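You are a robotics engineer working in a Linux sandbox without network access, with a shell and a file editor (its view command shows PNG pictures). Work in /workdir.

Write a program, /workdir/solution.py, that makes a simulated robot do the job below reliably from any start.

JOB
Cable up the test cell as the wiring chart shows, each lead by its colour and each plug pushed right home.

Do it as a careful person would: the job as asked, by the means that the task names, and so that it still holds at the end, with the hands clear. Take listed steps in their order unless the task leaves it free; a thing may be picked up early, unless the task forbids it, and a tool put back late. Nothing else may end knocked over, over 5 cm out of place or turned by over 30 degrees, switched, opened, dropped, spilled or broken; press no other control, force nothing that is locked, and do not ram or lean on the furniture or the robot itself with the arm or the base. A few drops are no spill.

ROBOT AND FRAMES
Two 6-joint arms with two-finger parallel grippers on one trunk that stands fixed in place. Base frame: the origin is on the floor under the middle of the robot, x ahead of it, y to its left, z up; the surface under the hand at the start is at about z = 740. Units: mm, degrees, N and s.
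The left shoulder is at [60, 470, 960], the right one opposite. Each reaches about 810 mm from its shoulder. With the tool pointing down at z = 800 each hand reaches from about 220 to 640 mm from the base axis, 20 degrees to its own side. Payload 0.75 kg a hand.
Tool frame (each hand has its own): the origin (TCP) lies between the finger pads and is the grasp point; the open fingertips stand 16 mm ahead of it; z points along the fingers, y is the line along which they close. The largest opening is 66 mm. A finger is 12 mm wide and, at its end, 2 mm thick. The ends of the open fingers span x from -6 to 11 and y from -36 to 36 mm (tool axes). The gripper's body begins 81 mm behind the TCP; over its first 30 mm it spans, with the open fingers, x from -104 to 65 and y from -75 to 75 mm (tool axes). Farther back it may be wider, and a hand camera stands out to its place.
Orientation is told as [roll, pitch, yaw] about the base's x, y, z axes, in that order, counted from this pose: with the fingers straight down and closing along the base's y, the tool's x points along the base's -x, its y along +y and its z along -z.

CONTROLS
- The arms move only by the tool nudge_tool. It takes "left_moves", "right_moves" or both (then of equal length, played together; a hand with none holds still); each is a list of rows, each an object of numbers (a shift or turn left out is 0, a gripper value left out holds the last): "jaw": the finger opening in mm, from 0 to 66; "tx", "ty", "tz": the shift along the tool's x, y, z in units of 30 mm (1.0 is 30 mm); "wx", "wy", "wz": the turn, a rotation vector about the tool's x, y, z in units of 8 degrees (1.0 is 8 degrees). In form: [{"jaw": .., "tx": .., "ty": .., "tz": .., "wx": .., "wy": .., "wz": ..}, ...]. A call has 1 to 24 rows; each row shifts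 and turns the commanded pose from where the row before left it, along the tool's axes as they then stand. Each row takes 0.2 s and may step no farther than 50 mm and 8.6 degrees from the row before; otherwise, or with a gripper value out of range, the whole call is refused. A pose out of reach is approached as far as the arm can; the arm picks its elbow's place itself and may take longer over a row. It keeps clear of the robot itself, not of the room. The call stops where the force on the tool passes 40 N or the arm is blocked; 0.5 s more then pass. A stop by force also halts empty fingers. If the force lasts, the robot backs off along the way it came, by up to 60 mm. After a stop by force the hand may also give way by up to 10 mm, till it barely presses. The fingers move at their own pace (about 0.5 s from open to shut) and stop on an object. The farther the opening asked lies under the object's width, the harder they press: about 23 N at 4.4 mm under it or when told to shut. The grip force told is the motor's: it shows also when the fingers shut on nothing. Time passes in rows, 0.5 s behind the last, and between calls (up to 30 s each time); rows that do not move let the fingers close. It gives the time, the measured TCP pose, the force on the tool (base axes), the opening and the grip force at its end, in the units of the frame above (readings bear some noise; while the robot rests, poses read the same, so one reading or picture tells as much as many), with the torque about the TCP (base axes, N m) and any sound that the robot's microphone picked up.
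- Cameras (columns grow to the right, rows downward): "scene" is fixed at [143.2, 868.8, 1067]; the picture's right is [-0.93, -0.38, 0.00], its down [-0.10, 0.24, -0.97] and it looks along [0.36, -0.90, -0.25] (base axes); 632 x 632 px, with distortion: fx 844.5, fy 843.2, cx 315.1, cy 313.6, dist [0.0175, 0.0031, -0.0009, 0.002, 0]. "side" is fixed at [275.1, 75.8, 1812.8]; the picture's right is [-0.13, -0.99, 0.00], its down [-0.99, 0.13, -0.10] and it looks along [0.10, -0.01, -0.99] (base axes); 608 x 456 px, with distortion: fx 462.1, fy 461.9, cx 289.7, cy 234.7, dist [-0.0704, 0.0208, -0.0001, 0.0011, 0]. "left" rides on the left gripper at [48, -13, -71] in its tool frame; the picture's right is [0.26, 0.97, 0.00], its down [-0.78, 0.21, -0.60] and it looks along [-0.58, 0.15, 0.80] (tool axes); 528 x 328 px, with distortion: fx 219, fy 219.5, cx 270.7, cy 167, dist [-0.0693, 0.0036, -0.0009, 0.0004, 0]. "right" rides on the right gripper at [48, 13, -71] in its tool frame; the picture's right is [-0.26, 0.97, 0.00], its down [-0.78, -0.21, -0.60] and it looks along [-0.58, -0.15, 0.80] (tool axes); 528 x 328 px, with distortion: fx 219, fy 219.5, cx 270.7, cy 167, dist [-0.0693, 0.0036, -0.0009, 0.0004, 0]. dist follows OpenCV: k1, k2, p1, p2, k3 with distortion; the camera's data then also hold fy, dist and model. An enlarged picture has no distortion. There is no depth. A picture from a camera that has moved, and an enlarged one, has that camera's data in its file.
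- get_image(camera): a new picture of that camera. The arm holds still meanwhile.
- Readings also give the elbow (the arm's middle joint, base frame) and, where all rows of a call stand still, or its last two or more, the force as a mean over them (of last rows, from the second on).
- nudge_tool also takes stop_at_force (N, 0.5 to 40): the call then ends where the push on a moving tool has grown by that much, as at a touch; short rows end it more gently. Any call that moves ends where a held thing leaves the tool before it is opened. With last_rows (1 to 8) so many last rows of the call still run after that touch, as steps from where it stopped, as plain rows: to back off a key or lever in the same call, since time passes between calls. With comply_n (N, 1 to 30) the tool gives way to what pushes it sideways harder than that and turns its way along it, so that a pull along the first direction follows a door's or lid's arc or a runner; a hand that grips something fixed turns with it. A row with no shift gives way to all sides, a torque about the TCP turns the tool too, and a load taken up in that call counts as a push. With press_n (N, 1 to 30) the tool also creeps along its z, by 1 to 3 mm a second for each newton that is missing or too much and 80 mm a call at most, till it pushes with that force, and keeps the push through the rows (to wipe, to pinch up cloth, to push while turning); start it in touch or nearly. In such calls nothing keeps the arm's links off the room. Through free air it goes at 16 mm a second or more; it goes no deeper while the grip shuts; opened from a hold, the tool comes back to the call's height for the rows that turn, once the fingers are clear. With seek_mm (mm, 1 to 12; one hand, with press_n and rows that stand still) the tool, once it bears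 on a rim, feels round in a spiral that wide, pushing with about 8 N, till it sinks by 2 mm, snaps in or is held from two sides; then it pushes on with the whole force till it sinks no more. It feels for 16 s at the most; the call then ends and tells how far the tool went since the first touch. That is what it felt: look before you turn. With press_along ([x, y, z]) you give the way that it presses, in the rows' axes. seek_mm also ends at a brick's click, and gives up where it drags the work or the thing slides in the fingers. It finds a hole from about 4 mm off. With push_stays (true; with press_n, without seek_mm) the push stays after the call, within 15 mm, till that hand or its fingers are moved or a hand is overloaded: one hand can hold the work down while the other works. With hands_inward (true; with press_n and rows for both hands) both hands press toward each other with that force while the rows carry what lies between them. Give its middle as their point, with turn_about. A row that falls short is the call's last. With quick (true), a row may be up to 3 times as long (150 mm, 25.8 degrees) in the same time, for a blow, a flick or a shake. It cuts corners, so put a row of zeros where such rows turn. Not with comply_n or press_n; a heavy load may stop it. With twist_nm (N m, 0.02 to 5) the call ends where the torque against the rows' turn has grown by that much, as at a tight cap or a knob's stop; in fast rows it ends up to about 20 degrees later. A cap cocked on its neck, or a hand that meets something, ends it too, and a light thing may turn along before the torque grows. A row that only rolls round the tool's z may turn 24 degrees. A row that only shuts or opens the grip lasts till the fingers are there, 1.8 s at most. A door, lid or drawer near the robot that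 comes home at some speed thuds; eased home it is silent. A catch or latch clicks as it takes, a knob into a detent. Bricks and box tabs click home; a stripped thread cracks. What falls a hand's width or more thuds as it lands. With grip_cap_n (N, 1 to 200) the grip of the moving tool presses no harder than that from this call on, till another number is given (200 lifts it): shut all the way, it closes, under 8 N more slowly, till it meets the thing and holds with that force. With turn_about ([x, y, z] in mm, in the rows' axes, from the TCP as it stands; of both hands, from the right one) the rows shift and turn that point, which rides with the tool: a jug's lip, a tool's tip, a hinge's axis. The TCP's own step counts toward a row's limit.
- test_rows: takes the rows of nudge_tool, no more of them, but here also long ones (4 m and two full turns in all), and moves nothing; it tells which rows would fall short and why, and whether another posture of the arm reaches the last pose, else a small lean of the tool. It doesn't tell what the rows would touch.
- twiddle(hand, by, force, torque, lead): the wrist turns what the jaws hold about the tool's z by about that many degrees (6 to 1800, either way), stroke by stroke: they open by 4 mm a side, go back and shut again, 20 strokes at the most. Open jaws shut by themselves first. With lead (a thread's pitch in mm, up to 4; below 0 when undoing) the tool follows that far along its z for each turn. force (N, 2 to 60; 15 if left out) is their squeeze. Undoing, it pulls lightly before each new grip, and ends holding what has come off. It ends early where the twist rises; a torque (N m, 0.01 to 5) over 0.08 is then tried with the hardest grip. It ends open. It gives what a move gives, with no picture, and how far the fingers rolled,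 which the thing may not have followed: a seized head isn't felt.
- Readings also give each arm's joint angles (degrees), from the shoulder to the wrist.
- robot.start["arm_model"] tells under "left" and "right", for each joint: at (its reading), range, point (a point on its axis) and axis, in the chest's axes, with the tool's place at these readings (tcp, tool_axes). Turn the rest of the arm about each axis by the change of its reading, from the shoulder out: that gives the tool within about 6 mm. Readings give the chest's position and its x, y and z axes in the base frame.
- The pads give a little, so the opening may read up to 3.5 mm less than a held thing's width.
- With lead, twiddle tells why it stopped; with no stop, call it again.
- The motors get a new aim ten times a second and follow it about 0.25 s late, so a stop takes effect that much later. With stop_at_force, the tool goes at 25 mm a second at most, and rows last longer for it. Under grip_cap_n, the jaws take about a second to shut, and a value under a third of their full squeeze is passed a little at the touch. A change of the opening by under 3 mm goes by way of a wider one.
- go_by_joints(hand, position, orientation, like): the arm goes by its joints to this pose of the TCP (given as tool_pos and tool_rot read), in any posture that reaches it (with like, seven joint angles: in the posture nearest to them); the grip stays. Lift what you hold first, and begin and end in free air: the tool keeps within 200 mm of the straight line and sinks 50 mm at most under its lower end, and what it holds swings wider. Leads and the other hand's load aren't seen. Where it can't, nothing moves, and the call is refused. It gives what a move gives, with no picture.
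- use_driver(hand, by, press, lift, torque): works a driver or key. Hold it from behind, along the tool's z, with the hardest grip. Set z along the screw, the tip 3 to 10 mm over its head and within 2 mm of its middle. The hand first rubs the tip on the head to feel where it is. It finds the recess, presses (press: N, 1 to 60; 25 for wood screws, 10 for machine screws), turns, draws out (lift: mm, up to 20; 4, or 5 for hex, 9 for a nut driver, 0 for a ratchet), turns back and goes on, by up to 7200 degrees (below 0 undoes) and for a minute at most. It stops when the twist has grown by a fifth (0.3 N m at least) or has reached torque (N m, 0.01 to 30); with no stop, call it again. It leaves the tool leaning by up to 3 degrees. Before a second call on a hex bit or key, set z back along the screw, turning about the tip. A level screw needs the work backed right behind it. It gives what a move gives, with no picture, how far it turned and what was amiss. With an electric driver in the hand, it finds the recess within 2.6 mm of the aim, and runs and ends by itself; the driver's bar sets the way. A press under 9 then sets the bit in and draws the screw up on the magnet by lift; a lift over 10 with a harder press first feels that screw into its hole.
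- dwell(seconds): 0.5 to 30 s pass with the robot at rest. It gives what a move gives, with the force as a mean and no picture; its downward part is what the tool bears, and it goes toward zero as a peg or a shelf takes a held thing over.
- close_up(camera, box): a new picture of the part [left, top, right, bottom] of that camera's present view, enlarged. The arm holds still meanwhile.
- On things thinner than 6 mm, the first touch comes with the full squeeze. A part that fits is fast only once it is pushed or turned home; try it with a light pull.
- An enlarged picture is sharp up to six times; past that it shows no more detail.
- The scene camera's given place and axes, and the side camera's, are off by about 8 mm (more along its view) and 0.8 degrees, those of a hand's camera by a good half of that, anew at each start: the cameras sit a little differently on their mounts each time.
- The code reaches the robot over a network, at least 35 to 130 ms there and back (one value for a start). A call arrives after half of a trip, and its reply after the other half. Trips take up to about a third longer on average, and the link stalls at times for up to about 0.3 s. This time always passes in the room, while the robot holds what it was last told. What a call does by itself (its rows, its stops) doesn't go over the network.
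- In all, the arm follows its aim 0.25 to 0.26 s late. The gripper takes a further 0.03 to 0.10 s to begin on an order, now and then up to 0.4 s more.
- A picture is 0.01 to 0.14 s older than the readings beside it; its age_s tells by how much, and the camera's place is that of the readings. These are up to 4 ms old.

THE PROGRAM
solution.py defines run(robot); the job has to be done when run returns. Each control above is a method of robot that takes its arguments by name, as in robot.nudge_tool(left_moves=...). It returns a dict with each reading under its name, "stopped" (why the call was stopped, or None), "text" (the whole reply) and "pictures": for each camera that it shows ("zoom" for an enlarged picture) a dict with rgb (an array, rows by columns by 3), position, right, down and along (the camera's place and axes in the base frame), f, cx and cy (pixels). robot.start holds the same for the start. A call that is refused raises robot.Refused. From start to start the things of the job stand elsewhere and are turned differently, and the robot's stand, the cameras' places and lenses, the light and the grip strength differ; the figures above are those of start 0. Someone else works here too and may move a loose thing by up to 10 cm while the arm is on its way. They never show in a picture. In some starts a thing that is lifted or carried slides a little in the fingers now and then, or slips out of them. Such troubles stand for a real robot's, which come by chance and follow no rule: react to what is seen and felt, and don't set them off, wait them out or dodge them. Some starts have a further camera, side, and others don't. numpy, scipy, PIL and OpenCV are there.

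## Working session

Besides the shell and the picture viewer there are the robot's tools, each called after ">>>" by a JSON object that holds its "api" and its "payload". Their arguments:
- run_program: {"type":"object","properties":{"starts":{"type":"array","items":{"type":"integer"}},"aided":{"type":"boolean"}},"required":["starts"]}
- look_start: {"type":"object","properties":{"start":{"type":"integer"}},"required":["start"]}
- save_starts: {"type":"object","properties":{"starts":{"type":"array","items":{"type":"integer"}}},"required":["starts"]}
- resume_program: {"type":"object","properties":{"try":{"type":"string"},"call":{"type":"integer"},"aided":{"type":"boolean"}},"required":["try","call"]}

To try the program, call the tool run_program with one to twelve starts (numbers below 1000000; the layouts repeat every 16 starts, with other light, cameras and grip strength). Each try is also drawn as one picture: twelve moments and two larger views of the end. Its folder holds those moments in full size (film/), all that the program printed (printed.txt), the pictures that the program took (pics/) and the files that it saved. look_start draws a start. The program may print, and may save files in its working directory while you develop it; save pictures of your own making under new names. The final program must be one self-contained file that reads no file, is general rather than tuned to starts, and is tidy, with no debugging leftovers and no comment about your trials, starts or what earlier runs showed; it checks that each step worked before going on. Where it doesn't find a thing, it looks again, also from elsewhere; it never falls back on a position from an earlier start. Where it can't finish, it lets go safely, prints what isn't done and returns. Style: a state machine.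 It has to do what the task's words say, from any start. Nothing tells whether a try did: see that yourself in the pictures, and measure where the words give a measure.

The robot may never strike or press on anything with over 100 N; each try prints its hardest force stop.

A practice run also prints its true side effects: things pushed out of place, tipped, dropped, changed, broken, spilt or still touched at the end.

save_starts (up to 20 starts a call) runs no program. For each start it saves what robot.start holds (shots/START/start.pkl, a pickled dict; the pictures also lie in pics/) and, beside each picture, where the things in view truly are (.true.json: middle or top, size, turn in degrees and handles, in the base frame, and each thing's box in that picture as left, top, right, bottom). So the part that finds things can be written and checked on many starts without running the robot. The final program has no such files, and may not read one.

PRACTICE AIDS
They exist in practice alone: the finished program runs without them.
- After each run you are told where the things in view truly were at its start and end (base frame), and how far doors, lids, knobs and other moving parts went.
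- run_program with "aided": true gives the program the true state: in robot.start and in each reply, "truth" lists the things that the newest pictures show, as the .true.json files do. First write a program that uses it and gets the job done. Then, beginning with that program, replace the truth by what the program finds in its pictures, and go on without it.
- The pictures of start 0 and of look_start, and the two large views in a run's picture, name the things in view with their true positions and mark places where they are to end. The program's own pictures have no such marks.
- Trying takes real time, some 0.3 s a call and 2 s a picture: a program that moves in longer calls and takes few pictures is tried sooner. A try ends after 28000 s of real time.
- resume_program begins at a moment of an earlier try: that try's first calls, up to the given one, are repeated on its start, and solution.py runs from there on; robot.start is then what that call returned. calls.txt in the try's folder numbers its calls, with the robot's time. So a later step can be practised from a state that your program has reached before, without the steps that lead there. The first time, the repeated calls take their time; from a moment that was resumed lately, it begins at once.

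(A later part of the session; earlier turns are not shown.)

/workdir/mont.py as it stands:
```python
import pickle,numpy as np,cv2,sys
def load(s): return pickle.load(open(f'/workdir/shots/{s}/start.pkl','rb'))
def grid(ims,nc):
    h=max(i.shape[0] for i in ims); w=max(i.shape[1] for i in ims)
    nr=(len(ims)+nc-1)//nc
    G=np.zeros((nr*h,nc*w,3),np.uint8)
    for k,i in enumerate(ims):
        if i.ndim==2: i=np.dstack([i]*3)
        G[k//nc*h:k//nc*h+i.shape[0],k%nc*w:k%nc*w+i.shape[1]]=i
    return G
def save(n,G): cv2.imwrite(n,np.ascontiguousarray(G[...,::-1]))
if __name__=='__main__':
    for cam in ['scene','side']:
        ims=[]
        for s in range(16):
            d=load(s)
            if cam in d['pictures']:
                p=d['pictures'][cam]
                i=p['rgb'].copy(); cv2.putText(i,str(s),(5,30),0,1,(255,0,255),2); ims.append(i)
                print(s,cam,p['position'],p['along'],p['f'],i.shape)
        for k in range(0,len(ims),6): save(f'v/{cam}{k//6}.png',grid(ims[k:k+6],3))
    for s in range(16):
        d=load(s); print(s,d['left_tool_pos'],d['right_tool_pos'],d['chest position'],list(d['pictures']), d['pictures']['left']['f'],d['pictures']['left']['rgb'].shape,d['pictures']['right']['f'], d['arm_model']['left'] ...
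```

View /workdir/v/scene0.png

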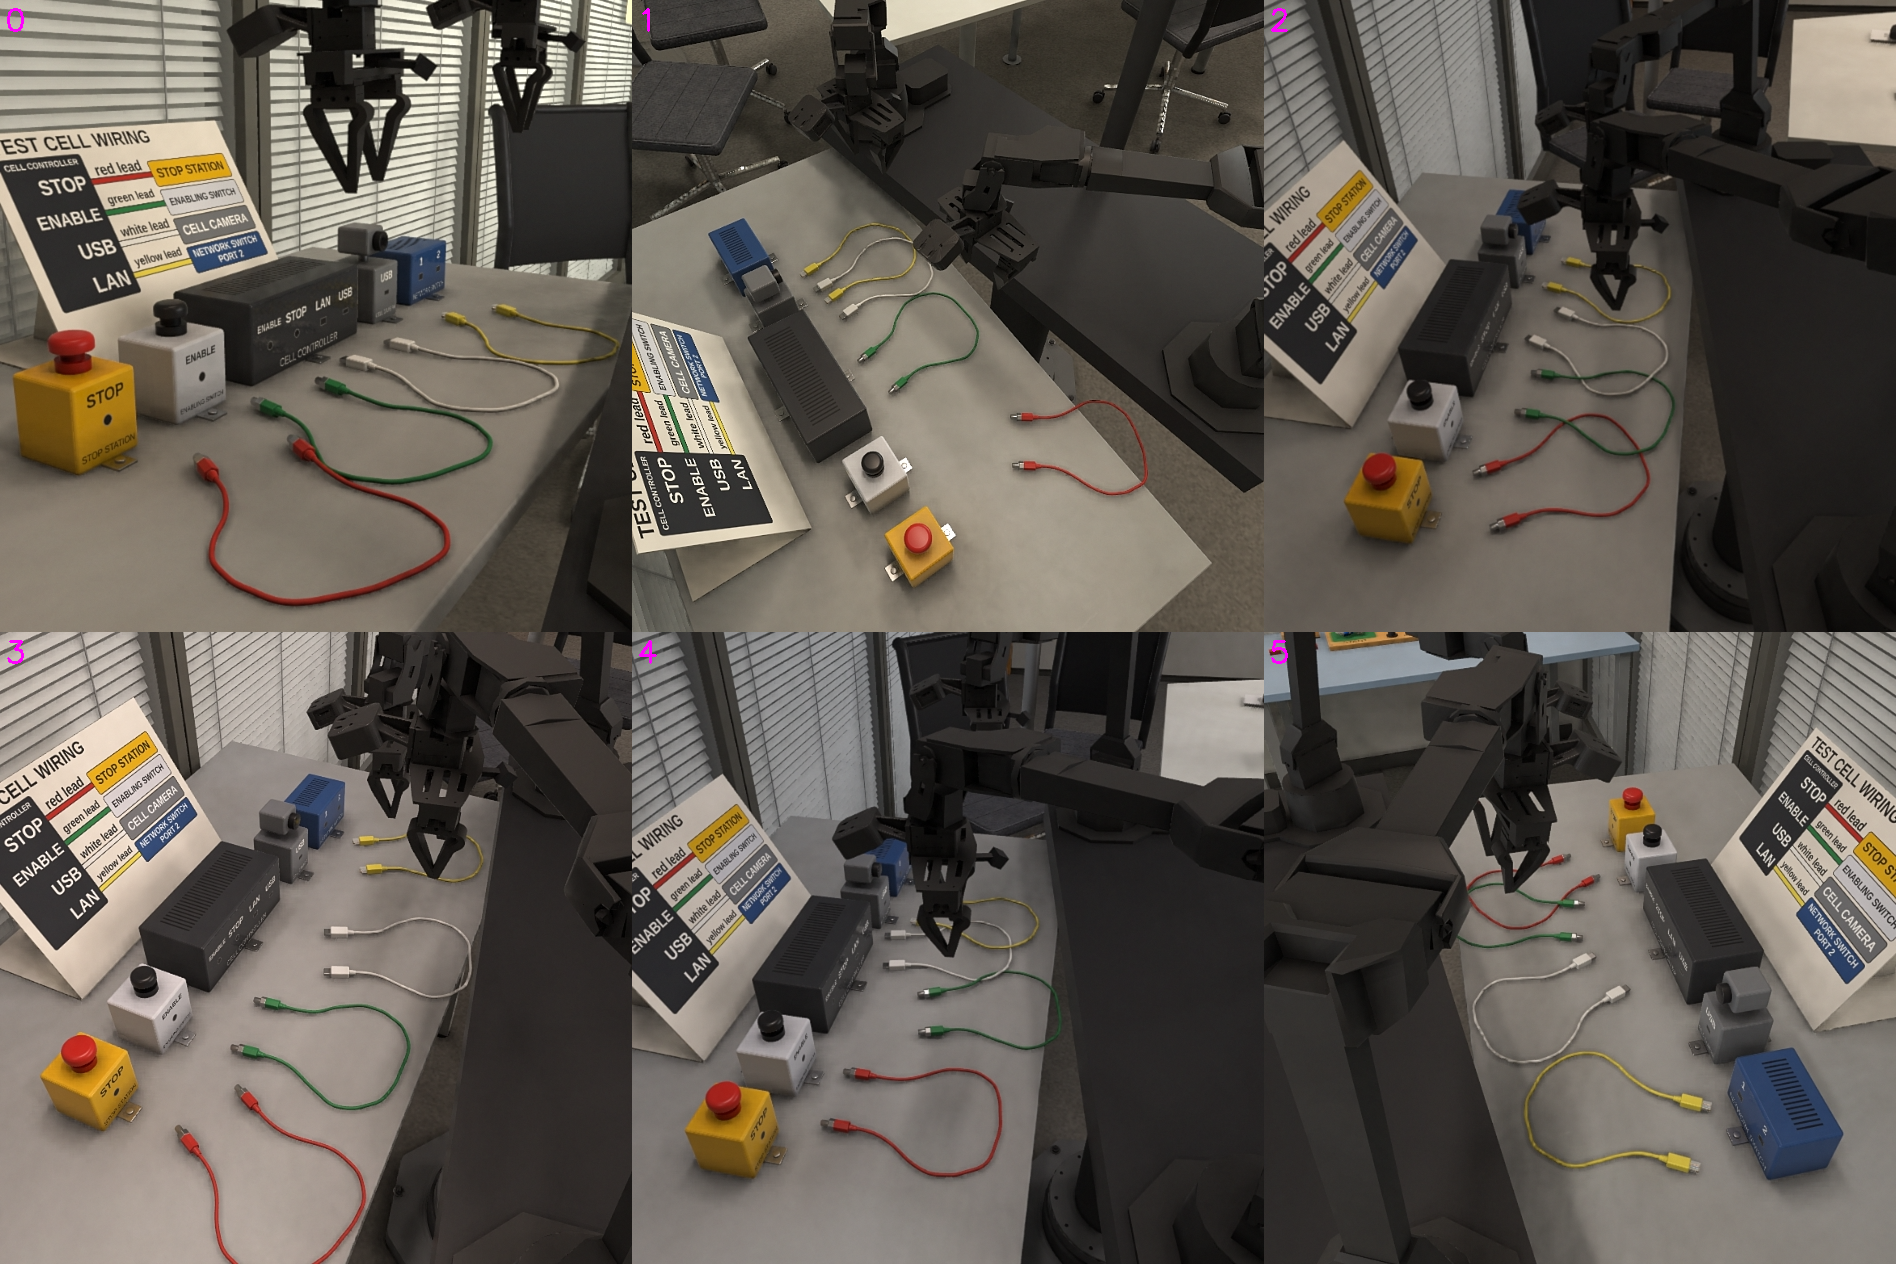

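View /workdir/v/scene1.png

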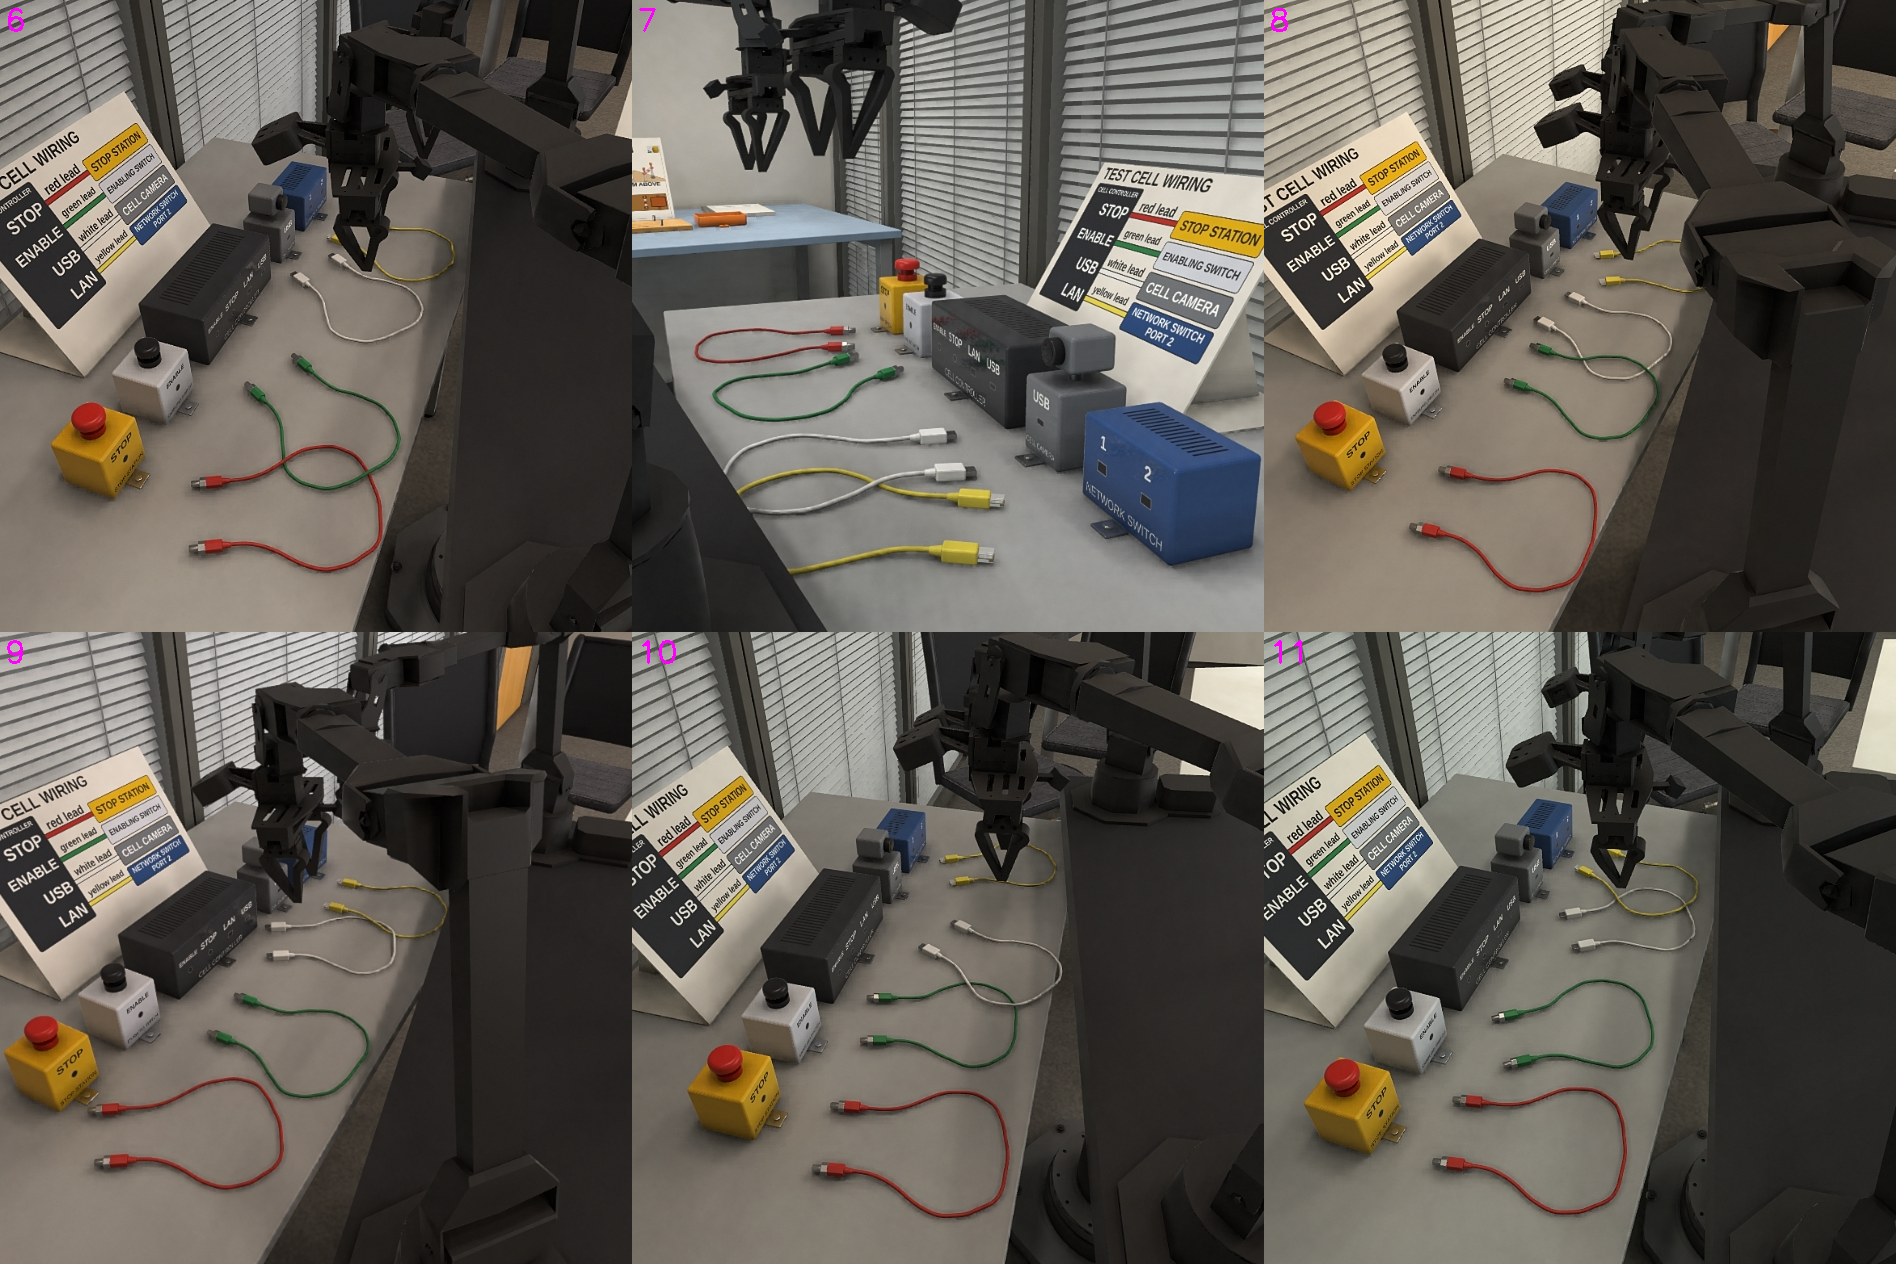

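View /workdir/v/scene2.png

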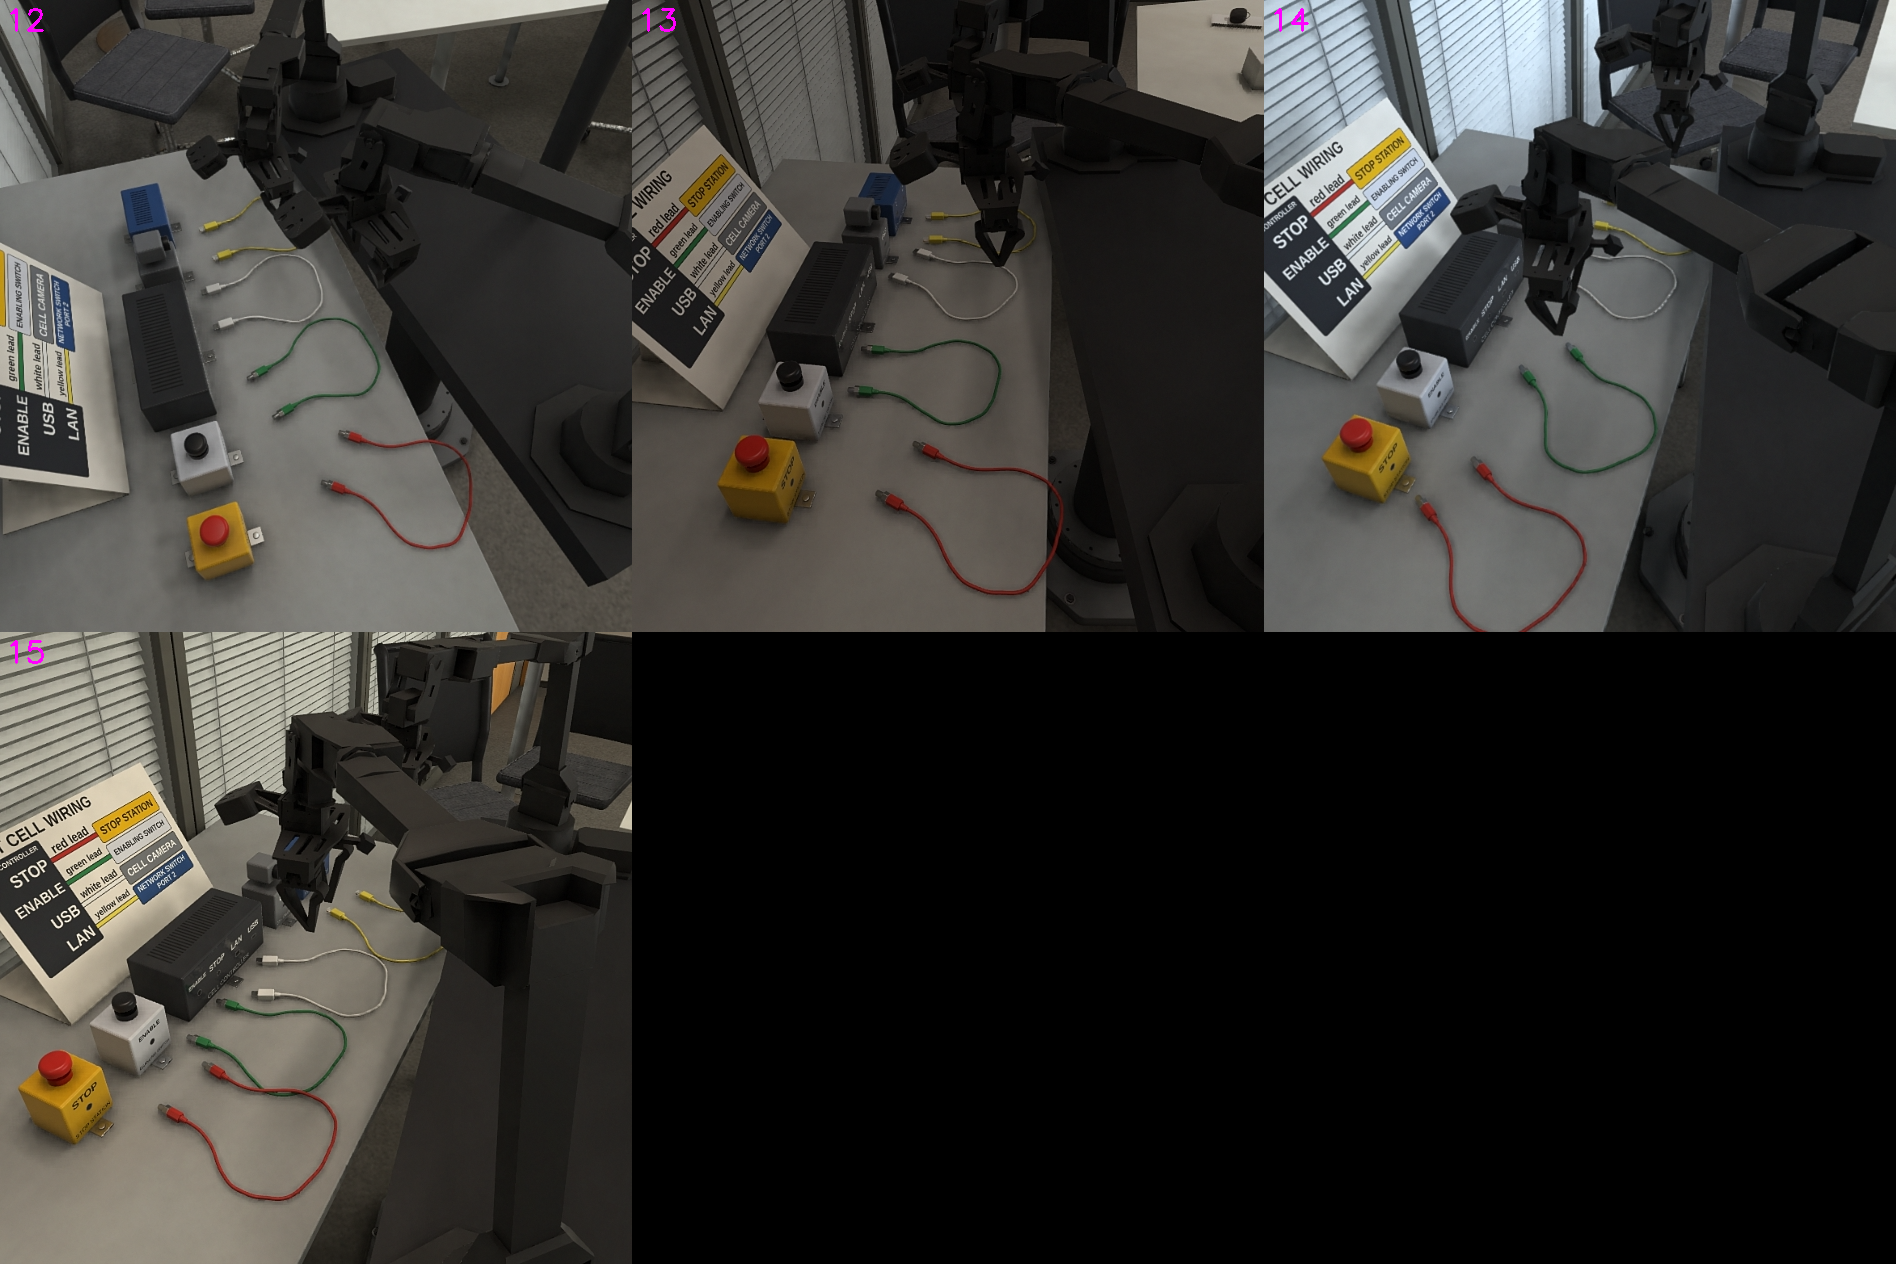

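```bash
cd /workdir; cat > t1.py <<'E'
import json,glob
from mont import *
for s in range(16):
    T={}
    for f in glob.glob(f'shots/{s}/pics/*.true.json'):
        for t in json.load(open(f))['things']:
            T[(t['name'],tuple(t['centre']))]=t
    print(s,'; '.join(f"{k[0][0]} {int(k[1][0])},{int(k[1][1])},{int(k[1][2])} y{int(t['yaw'])} t{t['tilt']} {t['size']}" if s<2 else f"{k[0][0]} {int(k[1][0])},{int(k[1][1])},{int(k[1][2])} y{int(t['yaw'])}" for k,t in sorted(T.items()) if 'plug' in k[0]), set(k[0] for k in T if 'plug' not in k[0] and 'lead' not in k[0]))
ims=[]
for s in range(6):
    d=load(s)
    ims+= [d['pictures']['left']['rgb'],d['pictures']['right']['rgb']]
save('v/hands.png',grid(ims,3))
E
python3 t1.py; cat solution.py 2>/dev/null
```

```text
0 g 464,88,747 y-114 t90 [13.0, 15.0, 49.0]; g 500,170,747 y-114 t90 [13.0, 15.0, 49.0]; r 429,246,747 y-130 t90 [13.0, 15.0, 49.0]; r 487,315,747 y-130 t90 [13.0, 15.0, 49.0]; w 441,-85,746 y-106 t90 [17.0, 12.0, 49.0]; w 466,1,746 y-106 t90 [17.0, 12.0, 49.0]; y 355,-299,746 y-128 t90 [15.0, 12.0, 50.0]; y 410,-228,746 y-128 t90 [15.0, 12.0, 50.0] set()
1 g 459,75,747 y-88 t90 [13.0, 15.0, 49.0]; g 463,-15,747 y-88 t90 [13.0, 15.0, 49.0]; r 334,275,747 y-134 t90 [13.0, 15.0, 49.0]; r 395,338,747 y-134 t90 [13.0, 15.0, 49.0]; w 428,-208,746 y-96 t90 [17.0, 12.0, 49.0]; w 428,-119,746 y-89 t90 [17.0, 12.0, 49.0]; y 427,-261,746 y-91 t90 [15.0, 12.0, 50.0]; y 427,-171,746 y-90 t90 [15.0, 12.0, 50.0] set()
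2 g 438,62,748 y-100; g 454,146,748 y-100; r 465,329,747 y-66; r 502,247,747 y-66; w 412,-94,746 y-120; w 457,-16,746 y-120; y 406,-255,746 y-111; y 439,-171,746 y-111 set()
3 g 454,109,747 y-91; g 455,199,747 y-91; r 430,270,747 y-123; r 479,345,747 y-123; w 373,18,746 y-75; w 396,-69,746 y-75; y 378,-251,746 y-68; y 411,-334,746 y-68 set()
4 g 385,99,747 y-80; g 395,10,748 y-76; r 484,192,747 y-98; r 497,281,747 y-98; w 463,-59,746 y-83; w 473,-148,746 y-84; y 410,-282,746 y-104; y 429,-193,746 y-102 set()
5 g 397,80,747 y-117; g 432,163,748 y-116; r 457,300,747 y-80; r 486,213,747 y-72; w 398,18,746 y-76; w 421,-69,746 y-76; y 384,-356,746 y-128; y 439,-285,746 y-128 set()
6 g 408,79,747 y-128; g 461,153,747 y-127; r 444,398,747 y-71; r 474,314,747 y-71; w 406,-199,746 y-127; w 461,-127,746 y-127; y 386,-350,746 y-111; y 419,-266,746 y-111 set()
7 g 452,186,747 y-72; g 480,100,747 y-72; r 467,246,747 y-113; r 503,329,747 y-113; w 405,-199,747 y-109; w 432,-114,746 y-108; y 343,-327,746 y-128; y 398,-256,746 y-128 set()
8 g 435,20,747 y-98; g 443,109,747 y-95; r 453,381,747 y-85; r 461,291,747 y-85; w 427,-130,746 y-108; w 455,-45,746 y-108; y 378,-203,746 y-66; y 416,-285,746 y-66 set()
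9 g 444,79,747 y-98; g 445,169,747 y-97; r 471,402,747 y-66; r 526,339,747 y-66; w 439,-49,746 y-66; w 477,-131,746 y-67; y 395,-232,747 y-96; y 399,-332,746 y-92 set()
10 g 465,183,747 y-84; g 474,93,747 y-84; r 476,392,747 y-89; r 478,302,747 y-89; w 365,-109,746 y-123; w 413,-33,746 y-123; y 381,-262,746 y-70; y 411,-346,746 y-70 set()
11 g 436,191,747 y-64; g 476,110,747 y-64; r 480,357,747 y-87; r 485,267,747 y-87; w 387,-70,746 y-65; w 425,-151,746 y-65; y 380,-364,746 y-119; y 424,-284,746 y-122 set()
12 g 441,160,747 y-84; g 452,71,747 y-83; r 359,254,747 y-136; r 425,316,747 y-136; w 459,-146,746 y-95; w 467,-56,746 y-95; y 405,-311,746 y-92; y 407,-221,746 y-92 set()
13 g 500,55,747 y-97; g 511,145,747 y-97; r 407,255,747 y-120; r 452,333,747 y-120; w 428,-215,746 y-119; w 471,-136,746 y-119; y 404,-356,746 y-91; y 407,-266,746 y-91 set()
14 g 383,49,747 y-136; g 447,112,747 y-136; r 468,288,747 y-127; r 523,359,747 y-127; w 436,-213,746 y-102; w 454,-125,746 y-102; y 389,-393,746 y-97; y 400,-304,746 y-97 set()
15 g 502,57,747 y-95; g 510,147,747 y-97; r 463,193,747 y-108; r 486,280,747 y-102; w 455,13,746 y-73; w 482,-73,746 y-73; y 370,-336,746 y-116; y 409,-255,746 y-116 set()
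```

View /workdir/v/hands.png

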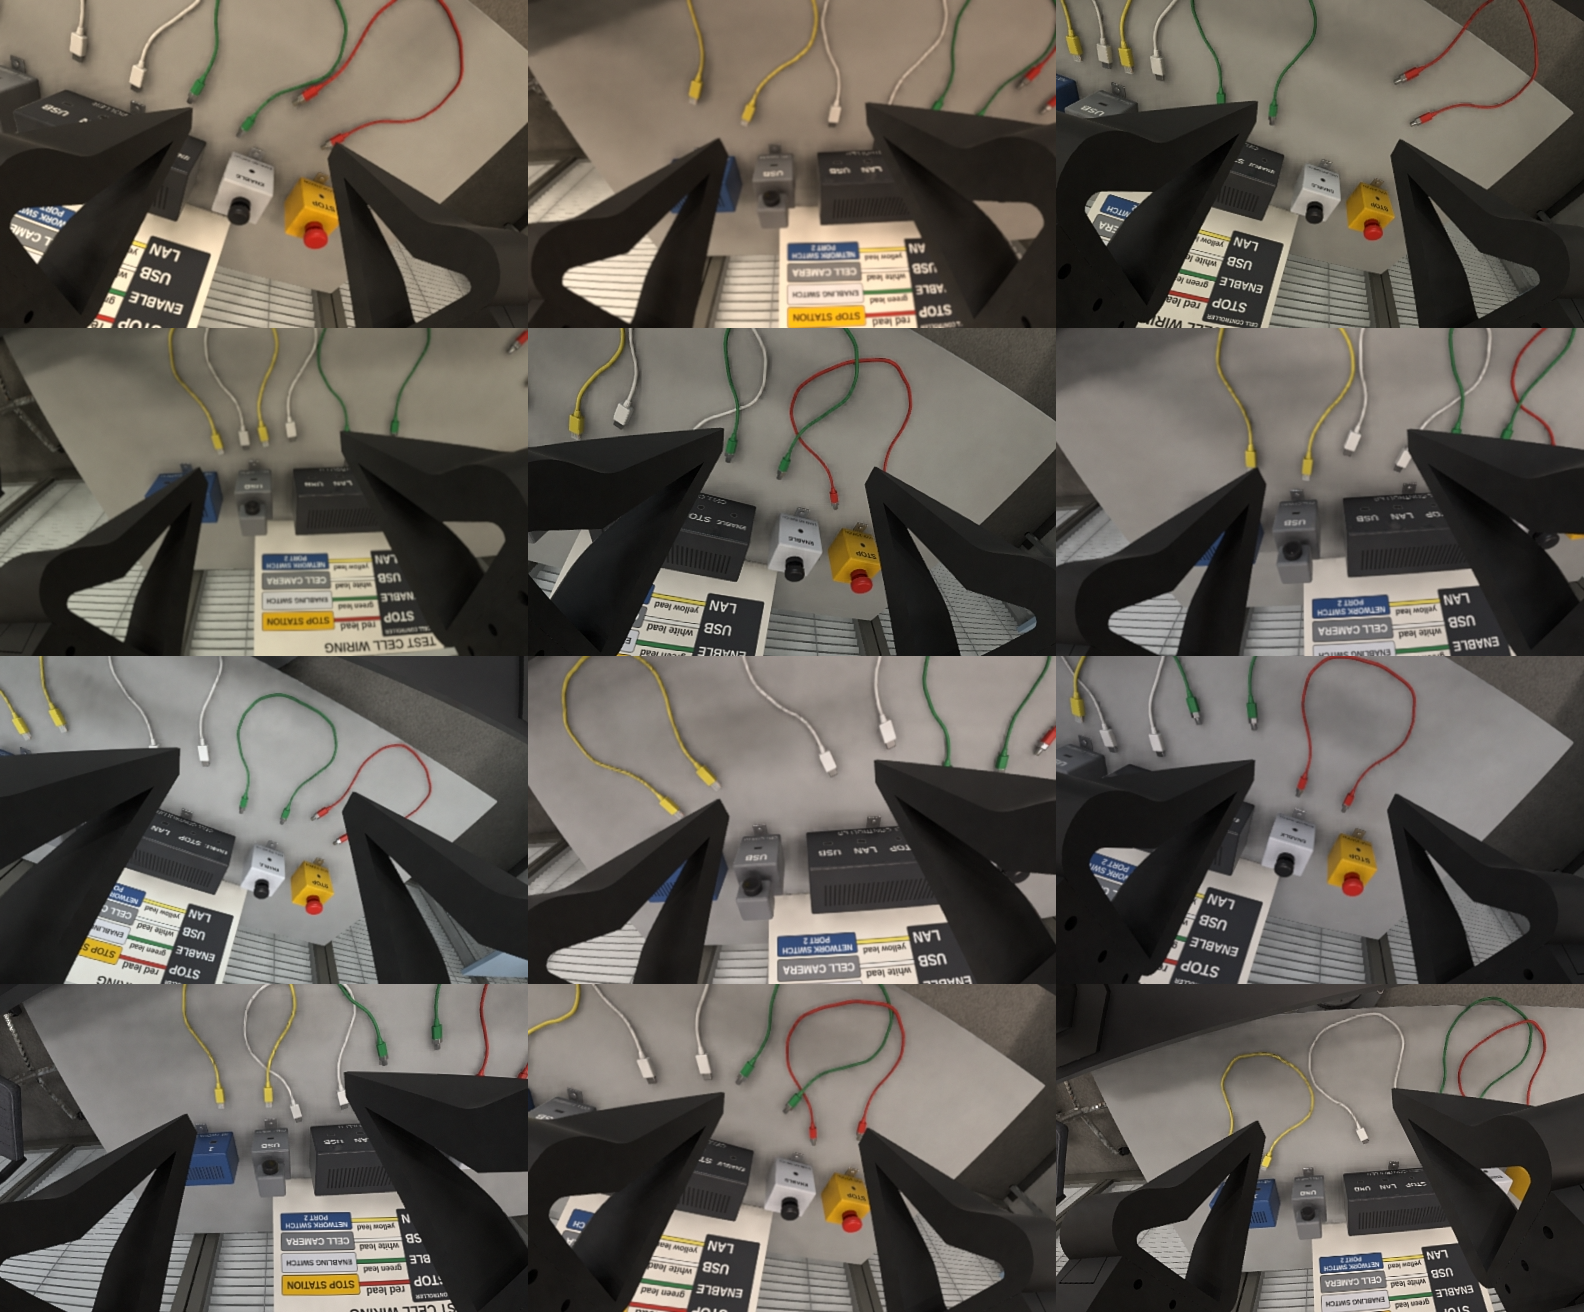

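```bash
cd /workdir; cat > base.py <<'E'
import numpy as np, cv2, pickle, time
from scipy.spatial.transform import Rotation as Rot
R0=np.diag([-1.,1.,-1.])
def rpy2R(r): return Rot.from_euler('xyz',r,degrees=True).as_matrix()@R0
def R2rpy(R): return Rot.from_matrix(R@R0).as_euler('xyz',degrees=True)
class Arm:
    def __init__(s,robot,side):
        s.robot=robot; s.side=side; s.take(robot.start); s.cp=s.p.copy(); s.cR=s.R.copy()
    def take(s,r):
        s.r=r; s.p=np.array(r[s.side+'_tool_pos'],float); s.R=rpy2R(r[s.side+'_tool_rot'])
    def rows(s,p,R,p0,R0_,step=30,astep=6,jaw=None):
        rv=Rot.from_matrix(R0_.T@R).as_rotvec()
        n=int(max(1,np.ceil(np.linalg.norm(p-p0)/step),np.ceil(np.degrees(np.linalg.norm(rv))/astep)))
        out=[];Rc=R0_
        for i in range(n):
            t=Rc.T@(p-p0)/n/30; w=np.degrees(rv)/n/8
            d=dict(tx=t[0],ty=t[1],tz=t[2],wx=w[0],wy=w[1],wz=w[2])
            d={k:float(v) for k,v in d.items()}
            if jaw is not None: d['jaw']=jaw
            out.append(d); Rc=Rc@Rot.from_rotvec(rv/n).as_matrix()
        return out
    def nudge(s,rows,**k):
        r=s.robot.nudge_tool(**{s.side+'_moves':rows},**k); s.take(r); return r
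    def go(s,p,rpy,jaw=None,**k):
        p=np.array(p,float);R=rpy2R(rpy)
        r=s.nudge(s.rows(p,R,s.p,s.R,jaw=jaw),**k)
        print('go',s.side,p,rpy,'->',s.p,R2rpy(s.R).round(1),r['stopped'],r[s.side+'_contact_force'],list(r['pictures']),r['time'])
        return r
E
cat base.py > solution.py; cat >> solution.py <<'E'
def run(robot):
    L=Arm(robot,'left');Rr=Arm(robot,'right')
    r=L.go([440,230,850],[0,-25,0]); print(r['text']); print(r.keys())
    r=L.nudge([{}]); print(L.p,R2rpy(L.R))
    r=L.nudge([{}]); print(L.p,R2rpy(L.R))
    for i in range(6):
        r=L.nudge([{'ty':0.5/30}]); print(L.p,R2rpy(L.R),r['left_contact_force'])
    for i in range(6):
        r=L.nudge([{'ty':-0.5/30}]); print(L.p,R2rpy(L.R),r['left_contact_force'])
    r=robot.get_image(camera='left'); print(r['text'])
    r=robot.close_up(camera='left',box=[200,60,376,236]); print(r['text']); print({k:(v.shape if k=='rgb' else v) for k,v in r['pictures']['zoom'].items()})
    r=robot.close_up(camera='left',box=[0,0,528,328]); print({k:(v.shape if k=='rgb' else v) for k,v in r['pictures']['zoom'].items()})
    r=robot.close_up(camera='left',box=[240,100,328,155]); print({k:(v.shape if k=='rgb' else v) for k,v in r['pictures']['zoom'].items()})
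    r=robot.close_up(camera='scene',box=[170,380,340,500]); print({k:(v.shape if k=='rgb' else v) for k,v in r['pictures']['zoom'].items()})
    r=robot.close_up(camera='scene',box=[330,290,530,390])
    r=robot.close_up(camera='scene',box=[240,280,370,380])
    r=Rr.go([440,-150,850],[0,-25,0])
    r=robot.get_image(camera='right')
    r=robot.close_up(camera='right',box=[0,0,528,328])
    r=robot.get_image(camera='scene')
E
```

```text
(no output)
```

>>> {"api": "run_program", "payload": {"starts": [0]}}

```text
start 0: the program ran to its end; ended at 16 s after 26 calls; force stops 0; side effects: none; picture: runs/002_start0/film.png
truly, at the start (base frame, mm): red lead middle [357.0, 366.0, 743.0]; red plug middle [487.0, 315.0, 747.0], turned -130.0 degrees; red plug middle [429.0, 246.0, 747.0], turned -130.0 degrees; green lead middle [361.0, 183.0, 743.0]; green plug middle [500.0, 170.0, 747.0], turned -114.0 degrees; green plug middle [464.0, 88.0, 747.0], turned -114.0 degrees; white lead middle [326.0, -5.0, 743.0]; white plug middle [466.0, 1.0, 746.0], turned -106.0 degrees; white plug middle [441.0, -85.0, 746.0], turned -106.0 degrees; yellow lead middle [278.0, -182.0, 743.0]; yellow plug middle [410.0, -228.0, 746.0], turned -128.0 degrees; yellow plug middle [355.0, -299.0, 746.0], turned -128.0 degrees
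truly, at the end (base frame, mm): red lead middle [357.0, 366.0, 743.0]; red plug middle [487.0, 315.0, 747.0], turned -130.0 degrees; red plug middle [429.0, 246.0, 747.0], turned -130.0 degrees; green lead middle [361.0, 183.0, 743.0]; green plug middle [500.0, 170.0, 747.0], turned -114.0 degrees; green plug middle [464.0, 88.0, 747.0], turned -114.0 degrees; white lead middle [326.0, -5.0, 743.0]; white plug middle [466.0, 1.0, 746.0], turned -106.0 degrees; white plug middle [441.0, -85.0, 746.0], turned -106.0 degrees; yellow lead middle [278.0, -182.0, 743.0]; yellow plug middle [410.0, -228.0, 746.0], turned -128.0 degrees; yellow plug middle [355.0, -299.0, 746.0], turned -128.0 degrees; wiring chart middle [783.0, -42.0, 873.0], turned -100.0 degrees
rot', 'left_contact_force', 'left_wrist_torque', 'left_finger_gap', 'left_finger_force', 'left_joint angles', 'left_elbow', 'right_tool_pos', 'right_tool_rot', 'right_contact_force', 'right_wrist_torque', 'right_finger_gap', 'right_finger_force', 'right_joint angles', 'right_elbow', "left joints allow a turn about the tool's z of", 'chest position', 'chest axes', 'pictures'])
[441.9 226.3 854.6] [ -0.5 -25.3   0. ]
[441.8 226.4 854.5] [ -0.5 -25.3   0. ]
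[442.4 227.3 854.4] [ -0.6 -25.3   0.2] [0.2, -1.3, 2.8]
[441.6 228.1 853.3] [ -0.4 -25.2   0.1] [1.8, -2.1, 0.7]
[441.5 228.2 853.2] [ -0.4 -25.2   0.1] [1.0, -2.1, 1.3]
[440.3 228.9 852.1] [ -0.3 -25.    0.1] [1.8, -3.2, 1.5]
[440.4 229.2 852. ] [ -0.3 -25.    0.1] [1.7, -2.3, 1.2]
[439.3 230.5 850.5] [-2.00000000e-01 -2.49000000e+01 -2.48480834e-17] [3.0, -2.7, 0.4]
[439.4 230.6 850.5] [-2.00000000e-01 -2.49000000e+01 -2.48480834e-17] [2.3, -3.2, 1.2]
[439.4 230.6 850.4] [-2.00000000e-01 -2.49000000e+01 -2.48480834e-17] [-0.6, -0.9, 0.5]
[439.4 230.6 850.4] [-2.00000000e-01 -2.49000000e+01 -2.48480834e-17] [0.0, -1.3, 0.7]
[439.4 230.7 850.4] [-2.00000000e-01 -2.49000000e+01 -2.48480834e-17] [0.1, 1.1, 0.8]
[439.5 230.6 850.4] [ -0.2 -24.9   0.1] [-3.2, 2.0, 0.6]
[439.6 230.6 850.5] [-2.00000000e-01 -2.49000000e+01 -2.48480834e-17] [-3.1, 3.6, 0.4]
taken
1.82 times; it has an f, cx and cy of its own
{'position': array([365.7, 217.9, 895.5]), 'right': array([-0.2314,  0.9667, -0.1095]), 'down': array([0.4534, 0.2068, 0.867 ]), 'along': array([ 0.8607,  0.151 , -0.4862]), 'f': 397.6, 'cx': 231.0, 'cy': 200.1, 'age_s': 0.053, 'rgb': (328, 528, 3)}
{'position': array([365.7, 217.9, 895.5]), 'right': array([-0.2314,  0.9667, -0.1095]), 'down': array([0.4534, 0.2068, 0.867 ]), 'along': array([ 0.8607,  0.151 , -0.4862]), 'f': 179.6, 'cx': 272.5, 'cy': 166.3, 'age_s': 0.029, 'rgb': (328, 528, 3)}
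{'position': array([365.7, 217.9, 895.5]), 'right': array([-0.2314,  0.9667, -0.1095]), 'down': array([0.4534, 0.2068, 0.867 ]), 'along': array([ 0.8607,  0.151 , -0.4862]), 'f': 1295.1, 'cx': 184.2, 'cy': 399.0, 'age_s': 0.053, 'rgb': (328, 528, 3)}
{'position': array([ 143.2,  868.8, 1067. ]), 'right': array([-0.9264, -0.3766,  0.    ]), 'down': array([-0.0957,  0.2353, -0.9672]), 'along': array([ 0.3642, -0.896 , -0.254 ]), 'f': 3138.0, 'cx': 539.5, 'cy': -154.6, 'age_s': 0.102, 'rgb': (632, 632, 3)}
go right [ 440. -150.  850.] [0, -25, 0] -> [ 440.2 -146.2  856.7] [  0.5 -25.   -0.2] None [0.4, 2.6, 2.7] [] 15.9
```

```bash
cd /workdir; head -c 2500 runs/002_start0/printed.txt; ls runs/002_start0 runs/002_start0/pics; cat runs/002_start0/calls.txt | cut -c1-200; cat runs/002_start0/pics/*zoom.json | head -c 600
cat > showp.py <<'E'
import sys,glob
from mont import *
fs=[]
for a in sys.argv[2:]: fs+=sorted(glob.glob(a))
ims=[]
for f in fs:
    i=cv2.imread(f)[...,::-1].copy(); cv2.putText(i,f.split('/')[-1][:-4],(3,14),0,.5,(255,0,255),1); ims.append(i)
save('v/m.png',grid(ims,int(sys.argv[1]))); print(len(fs))
E
python3 showp.py 3 'runs/002_start0/pics/0[12]*.png'
```

```text
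go left [440. 230. 850.] [0, -25, 0] -> [441.8 225.7 855.1] [ -0.6 -25.2   0.1] None [1.5, -1.3, 3.4] [] 1.9
time: 1.9
left_tool_pos: [441.8, 225.7, 855.1]
left_tool_rot: [-0.6, -25.2, 0.1]
left_contact_force: [1.5, -1.3, 3.4]
left_wrist_torque: [0.07, 0.12, 0.14]
left_finger_gap: 65.9
left_finger_force: 0.1
left_joint angles: [39.2, 18.4, 0.0, 111.0, -28.2, 33.5, 60.5]
left_elbow: [177.3, 375.3, 1225.6]
right_tool_pos: [325.2, -136.5, 1023.9]
right_tool_rot: [-0.7, 0.5, 0.1]
right_contact_force: [-1.1, -0.4, -0.3]
right_wrist_torque: [0.08, -0.03, -0.01]
right_finger_gap: 65.8
right_finger_force: 0.0
right_joint angles: [51.5, 13.8, 0.0, 78.8, 0.0, 88.3, 51.4]
right_elbow: [140.6, -368.8, 1237.3]
left joints allow a turn about the tool's z of: [230.0, -110.0]
chest position: [-0.2, -0.1, 960.0]
chest axes: [[1.0, 0.0, 0.0], [0.0, 1.0, 0.0], [0.0, 0.0, 1.0]]
dict_keys(['stopped', 'text', 'time', 'left_tool_pos', 'left_tool_rot', 'left_contact_force', 'left_wrist_torque', 'left_finger_gap', 'left_finger_force', 'left_joint angles', 'left_elbow', 'right_tool_pos', 'right_tool_rot', 'right_contact_force', 'right_wrist_torque', 'right_finger_gap', 'right_finger_force', 'right_joint angles', 'right_elbow', "left joints allow a turn about the tool's z of", 'chest position', 'chest axes', 'pictures'])
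[441.9 226.3 854.6] [ -0.5 -25.3   0. ]
[441.8 226.4 854.5] [ -0.5 -25.3   0. ]
[442.4 227.3 854.4] [ -0.6 -25.3   0.2] [0.2, -1.3, 2.8]
[441.6 228.1 853.3] [ -0.4 -25.2   0.1] [1.8, -2.1, 0.7]
[441.5 228.2 853.2] [ -0.4 -25.2   0.1] [1.0, -2.1, 1.3]
[440.3 228.9 852.1] [ -0.3 -25.    0.1] [1.8, -3.2, 1.5]
[440.4 229.2 852. ] [ -0.3 -25.    0.1] [1.7, -2.3, 1.2]
[439.3 230.5 850.5] [-2.00000000e-01 -2.49000000e+01 -2.48480834e-17] [3.0, -2.7, 0.4]
[439.4 230.6 850.5] [-2.00000000e-01 -2.49000000e+01 -2.48480834e-17] [2.3, -3.2, 1.2]
[439.4 230.6 850.4] [-2.00000000e-01 -2.49000000e+01 -2.48480834e-17] [-0.6, -0.9, 0.5]
[439.4 230.6 850.4] [-2.00000000e-01 -2.49000000e+01 -2.48480834e-17] [0.0, -1.3, 0.7]
[439.4 230.7 850.4] [-2.00000000e-01 -2.49000000e+01 -2.48480834e-17] [0.1, 1.1, 0.8]
[439.5 230.6 850.4] [ -0.2 -24.9   0.1] [-3.2, 2.0, 0.6]
[439.6 230.6 850.5] [-2.00000000e-01 -2.49000000e+01 -2.48480834e-17] [-3.1, 3.6, 0.4]
taken
1.82 times; it has an f, cx and cy of its own
{'position': array([365.7, 217.9, 895.5]), 'right': array([-0.2314,  0.9667, -0.1095]), 'down': array([0.4534, 0.2068, 0.867 ]), 'along': array([ 0.8607,  0.151 , -0.4862]), 'f': 397.6, 'cruns/002_start0:
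calls.txt
film
film.png
pics
printed.txt
solution.py

runs/002_start0/pics:
000_left.json
000_left.png
000_right.json
000_right.png
000_scene.json
000_scene.png
000_side.json
000_side.png
018_left.json
018_left.png
019_zoom.json
019_zoom.png
020_zoom.json
020_zoom.png
021_zoom.json
021_zoom.png
022_zoom.json
022_zoom.png
023_zoom.json
023_zoom.png
024_zoom.json
024_zoom.png
027_right.json
027_right.png
028_zoom.json
028_zoom.png
029_scene.json
029_scene.png
1 1.9 s nudge_tool
2 2.7 s nudge_tool
3 3.5 s nudge_tool
4 4.3 s nudge_tool
5 5.1 s nudge_tool
6 5.9 s nudge_tool
7 6.8 s nudge_tool
8 7.6 s nudge_tool
9 8.4 s nudge_tool
10 9.2 s nudge_tool
11 10.0 s nudge_tool
12 10.8 s nudge_tool
13 11.6 s nudge_tool
14 12.4 s nudge_tool
15 13.2 s nudge_tool
16 13.3 s get_image
17 13.4 s close_up
18 13.5 s close_up
19 13.6 s close_up
20 13.7 s close_up
21 13.8 s close_up
22 13.9 s close_up
23 15.9 s nudge_tool
24 16.1 s get_image
25 16.1 s close_up
26 16.3 s get_image
{"position": [365.7, 217.9, 895.5], "right": [-0.2314, 0.9667, -0.1095], "down": [0.4534, 0.2068, 0.867], "along": [0.8607, 0.151, -0.4862], "f": 397.6, "cx": 231.0, "cy": 200.1, "age_s": 0.053}{"position": [365.7, 217.9, 895.5], "right": [-0.2314, 0.9667, -0.1095], "down": [0.4534, 0.2068, 0.867], "along": [0.8607, 0.151, -0.4862], "f": 179.6, "cx": 272.5, "cy": 166.3, "age_s": 0.029}{"position": [365.7, 217.9, 895.5], "right": [-0.2314, 0.9667, -0.1095], "down": [0.4534, 0.2068, 0.867], "along": [0.8607, 0.151, -0.4862], "f": 1295.1, "cx": 184.2, "cy": 399.0, "age_s": 0.053}{"position": [14310
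```

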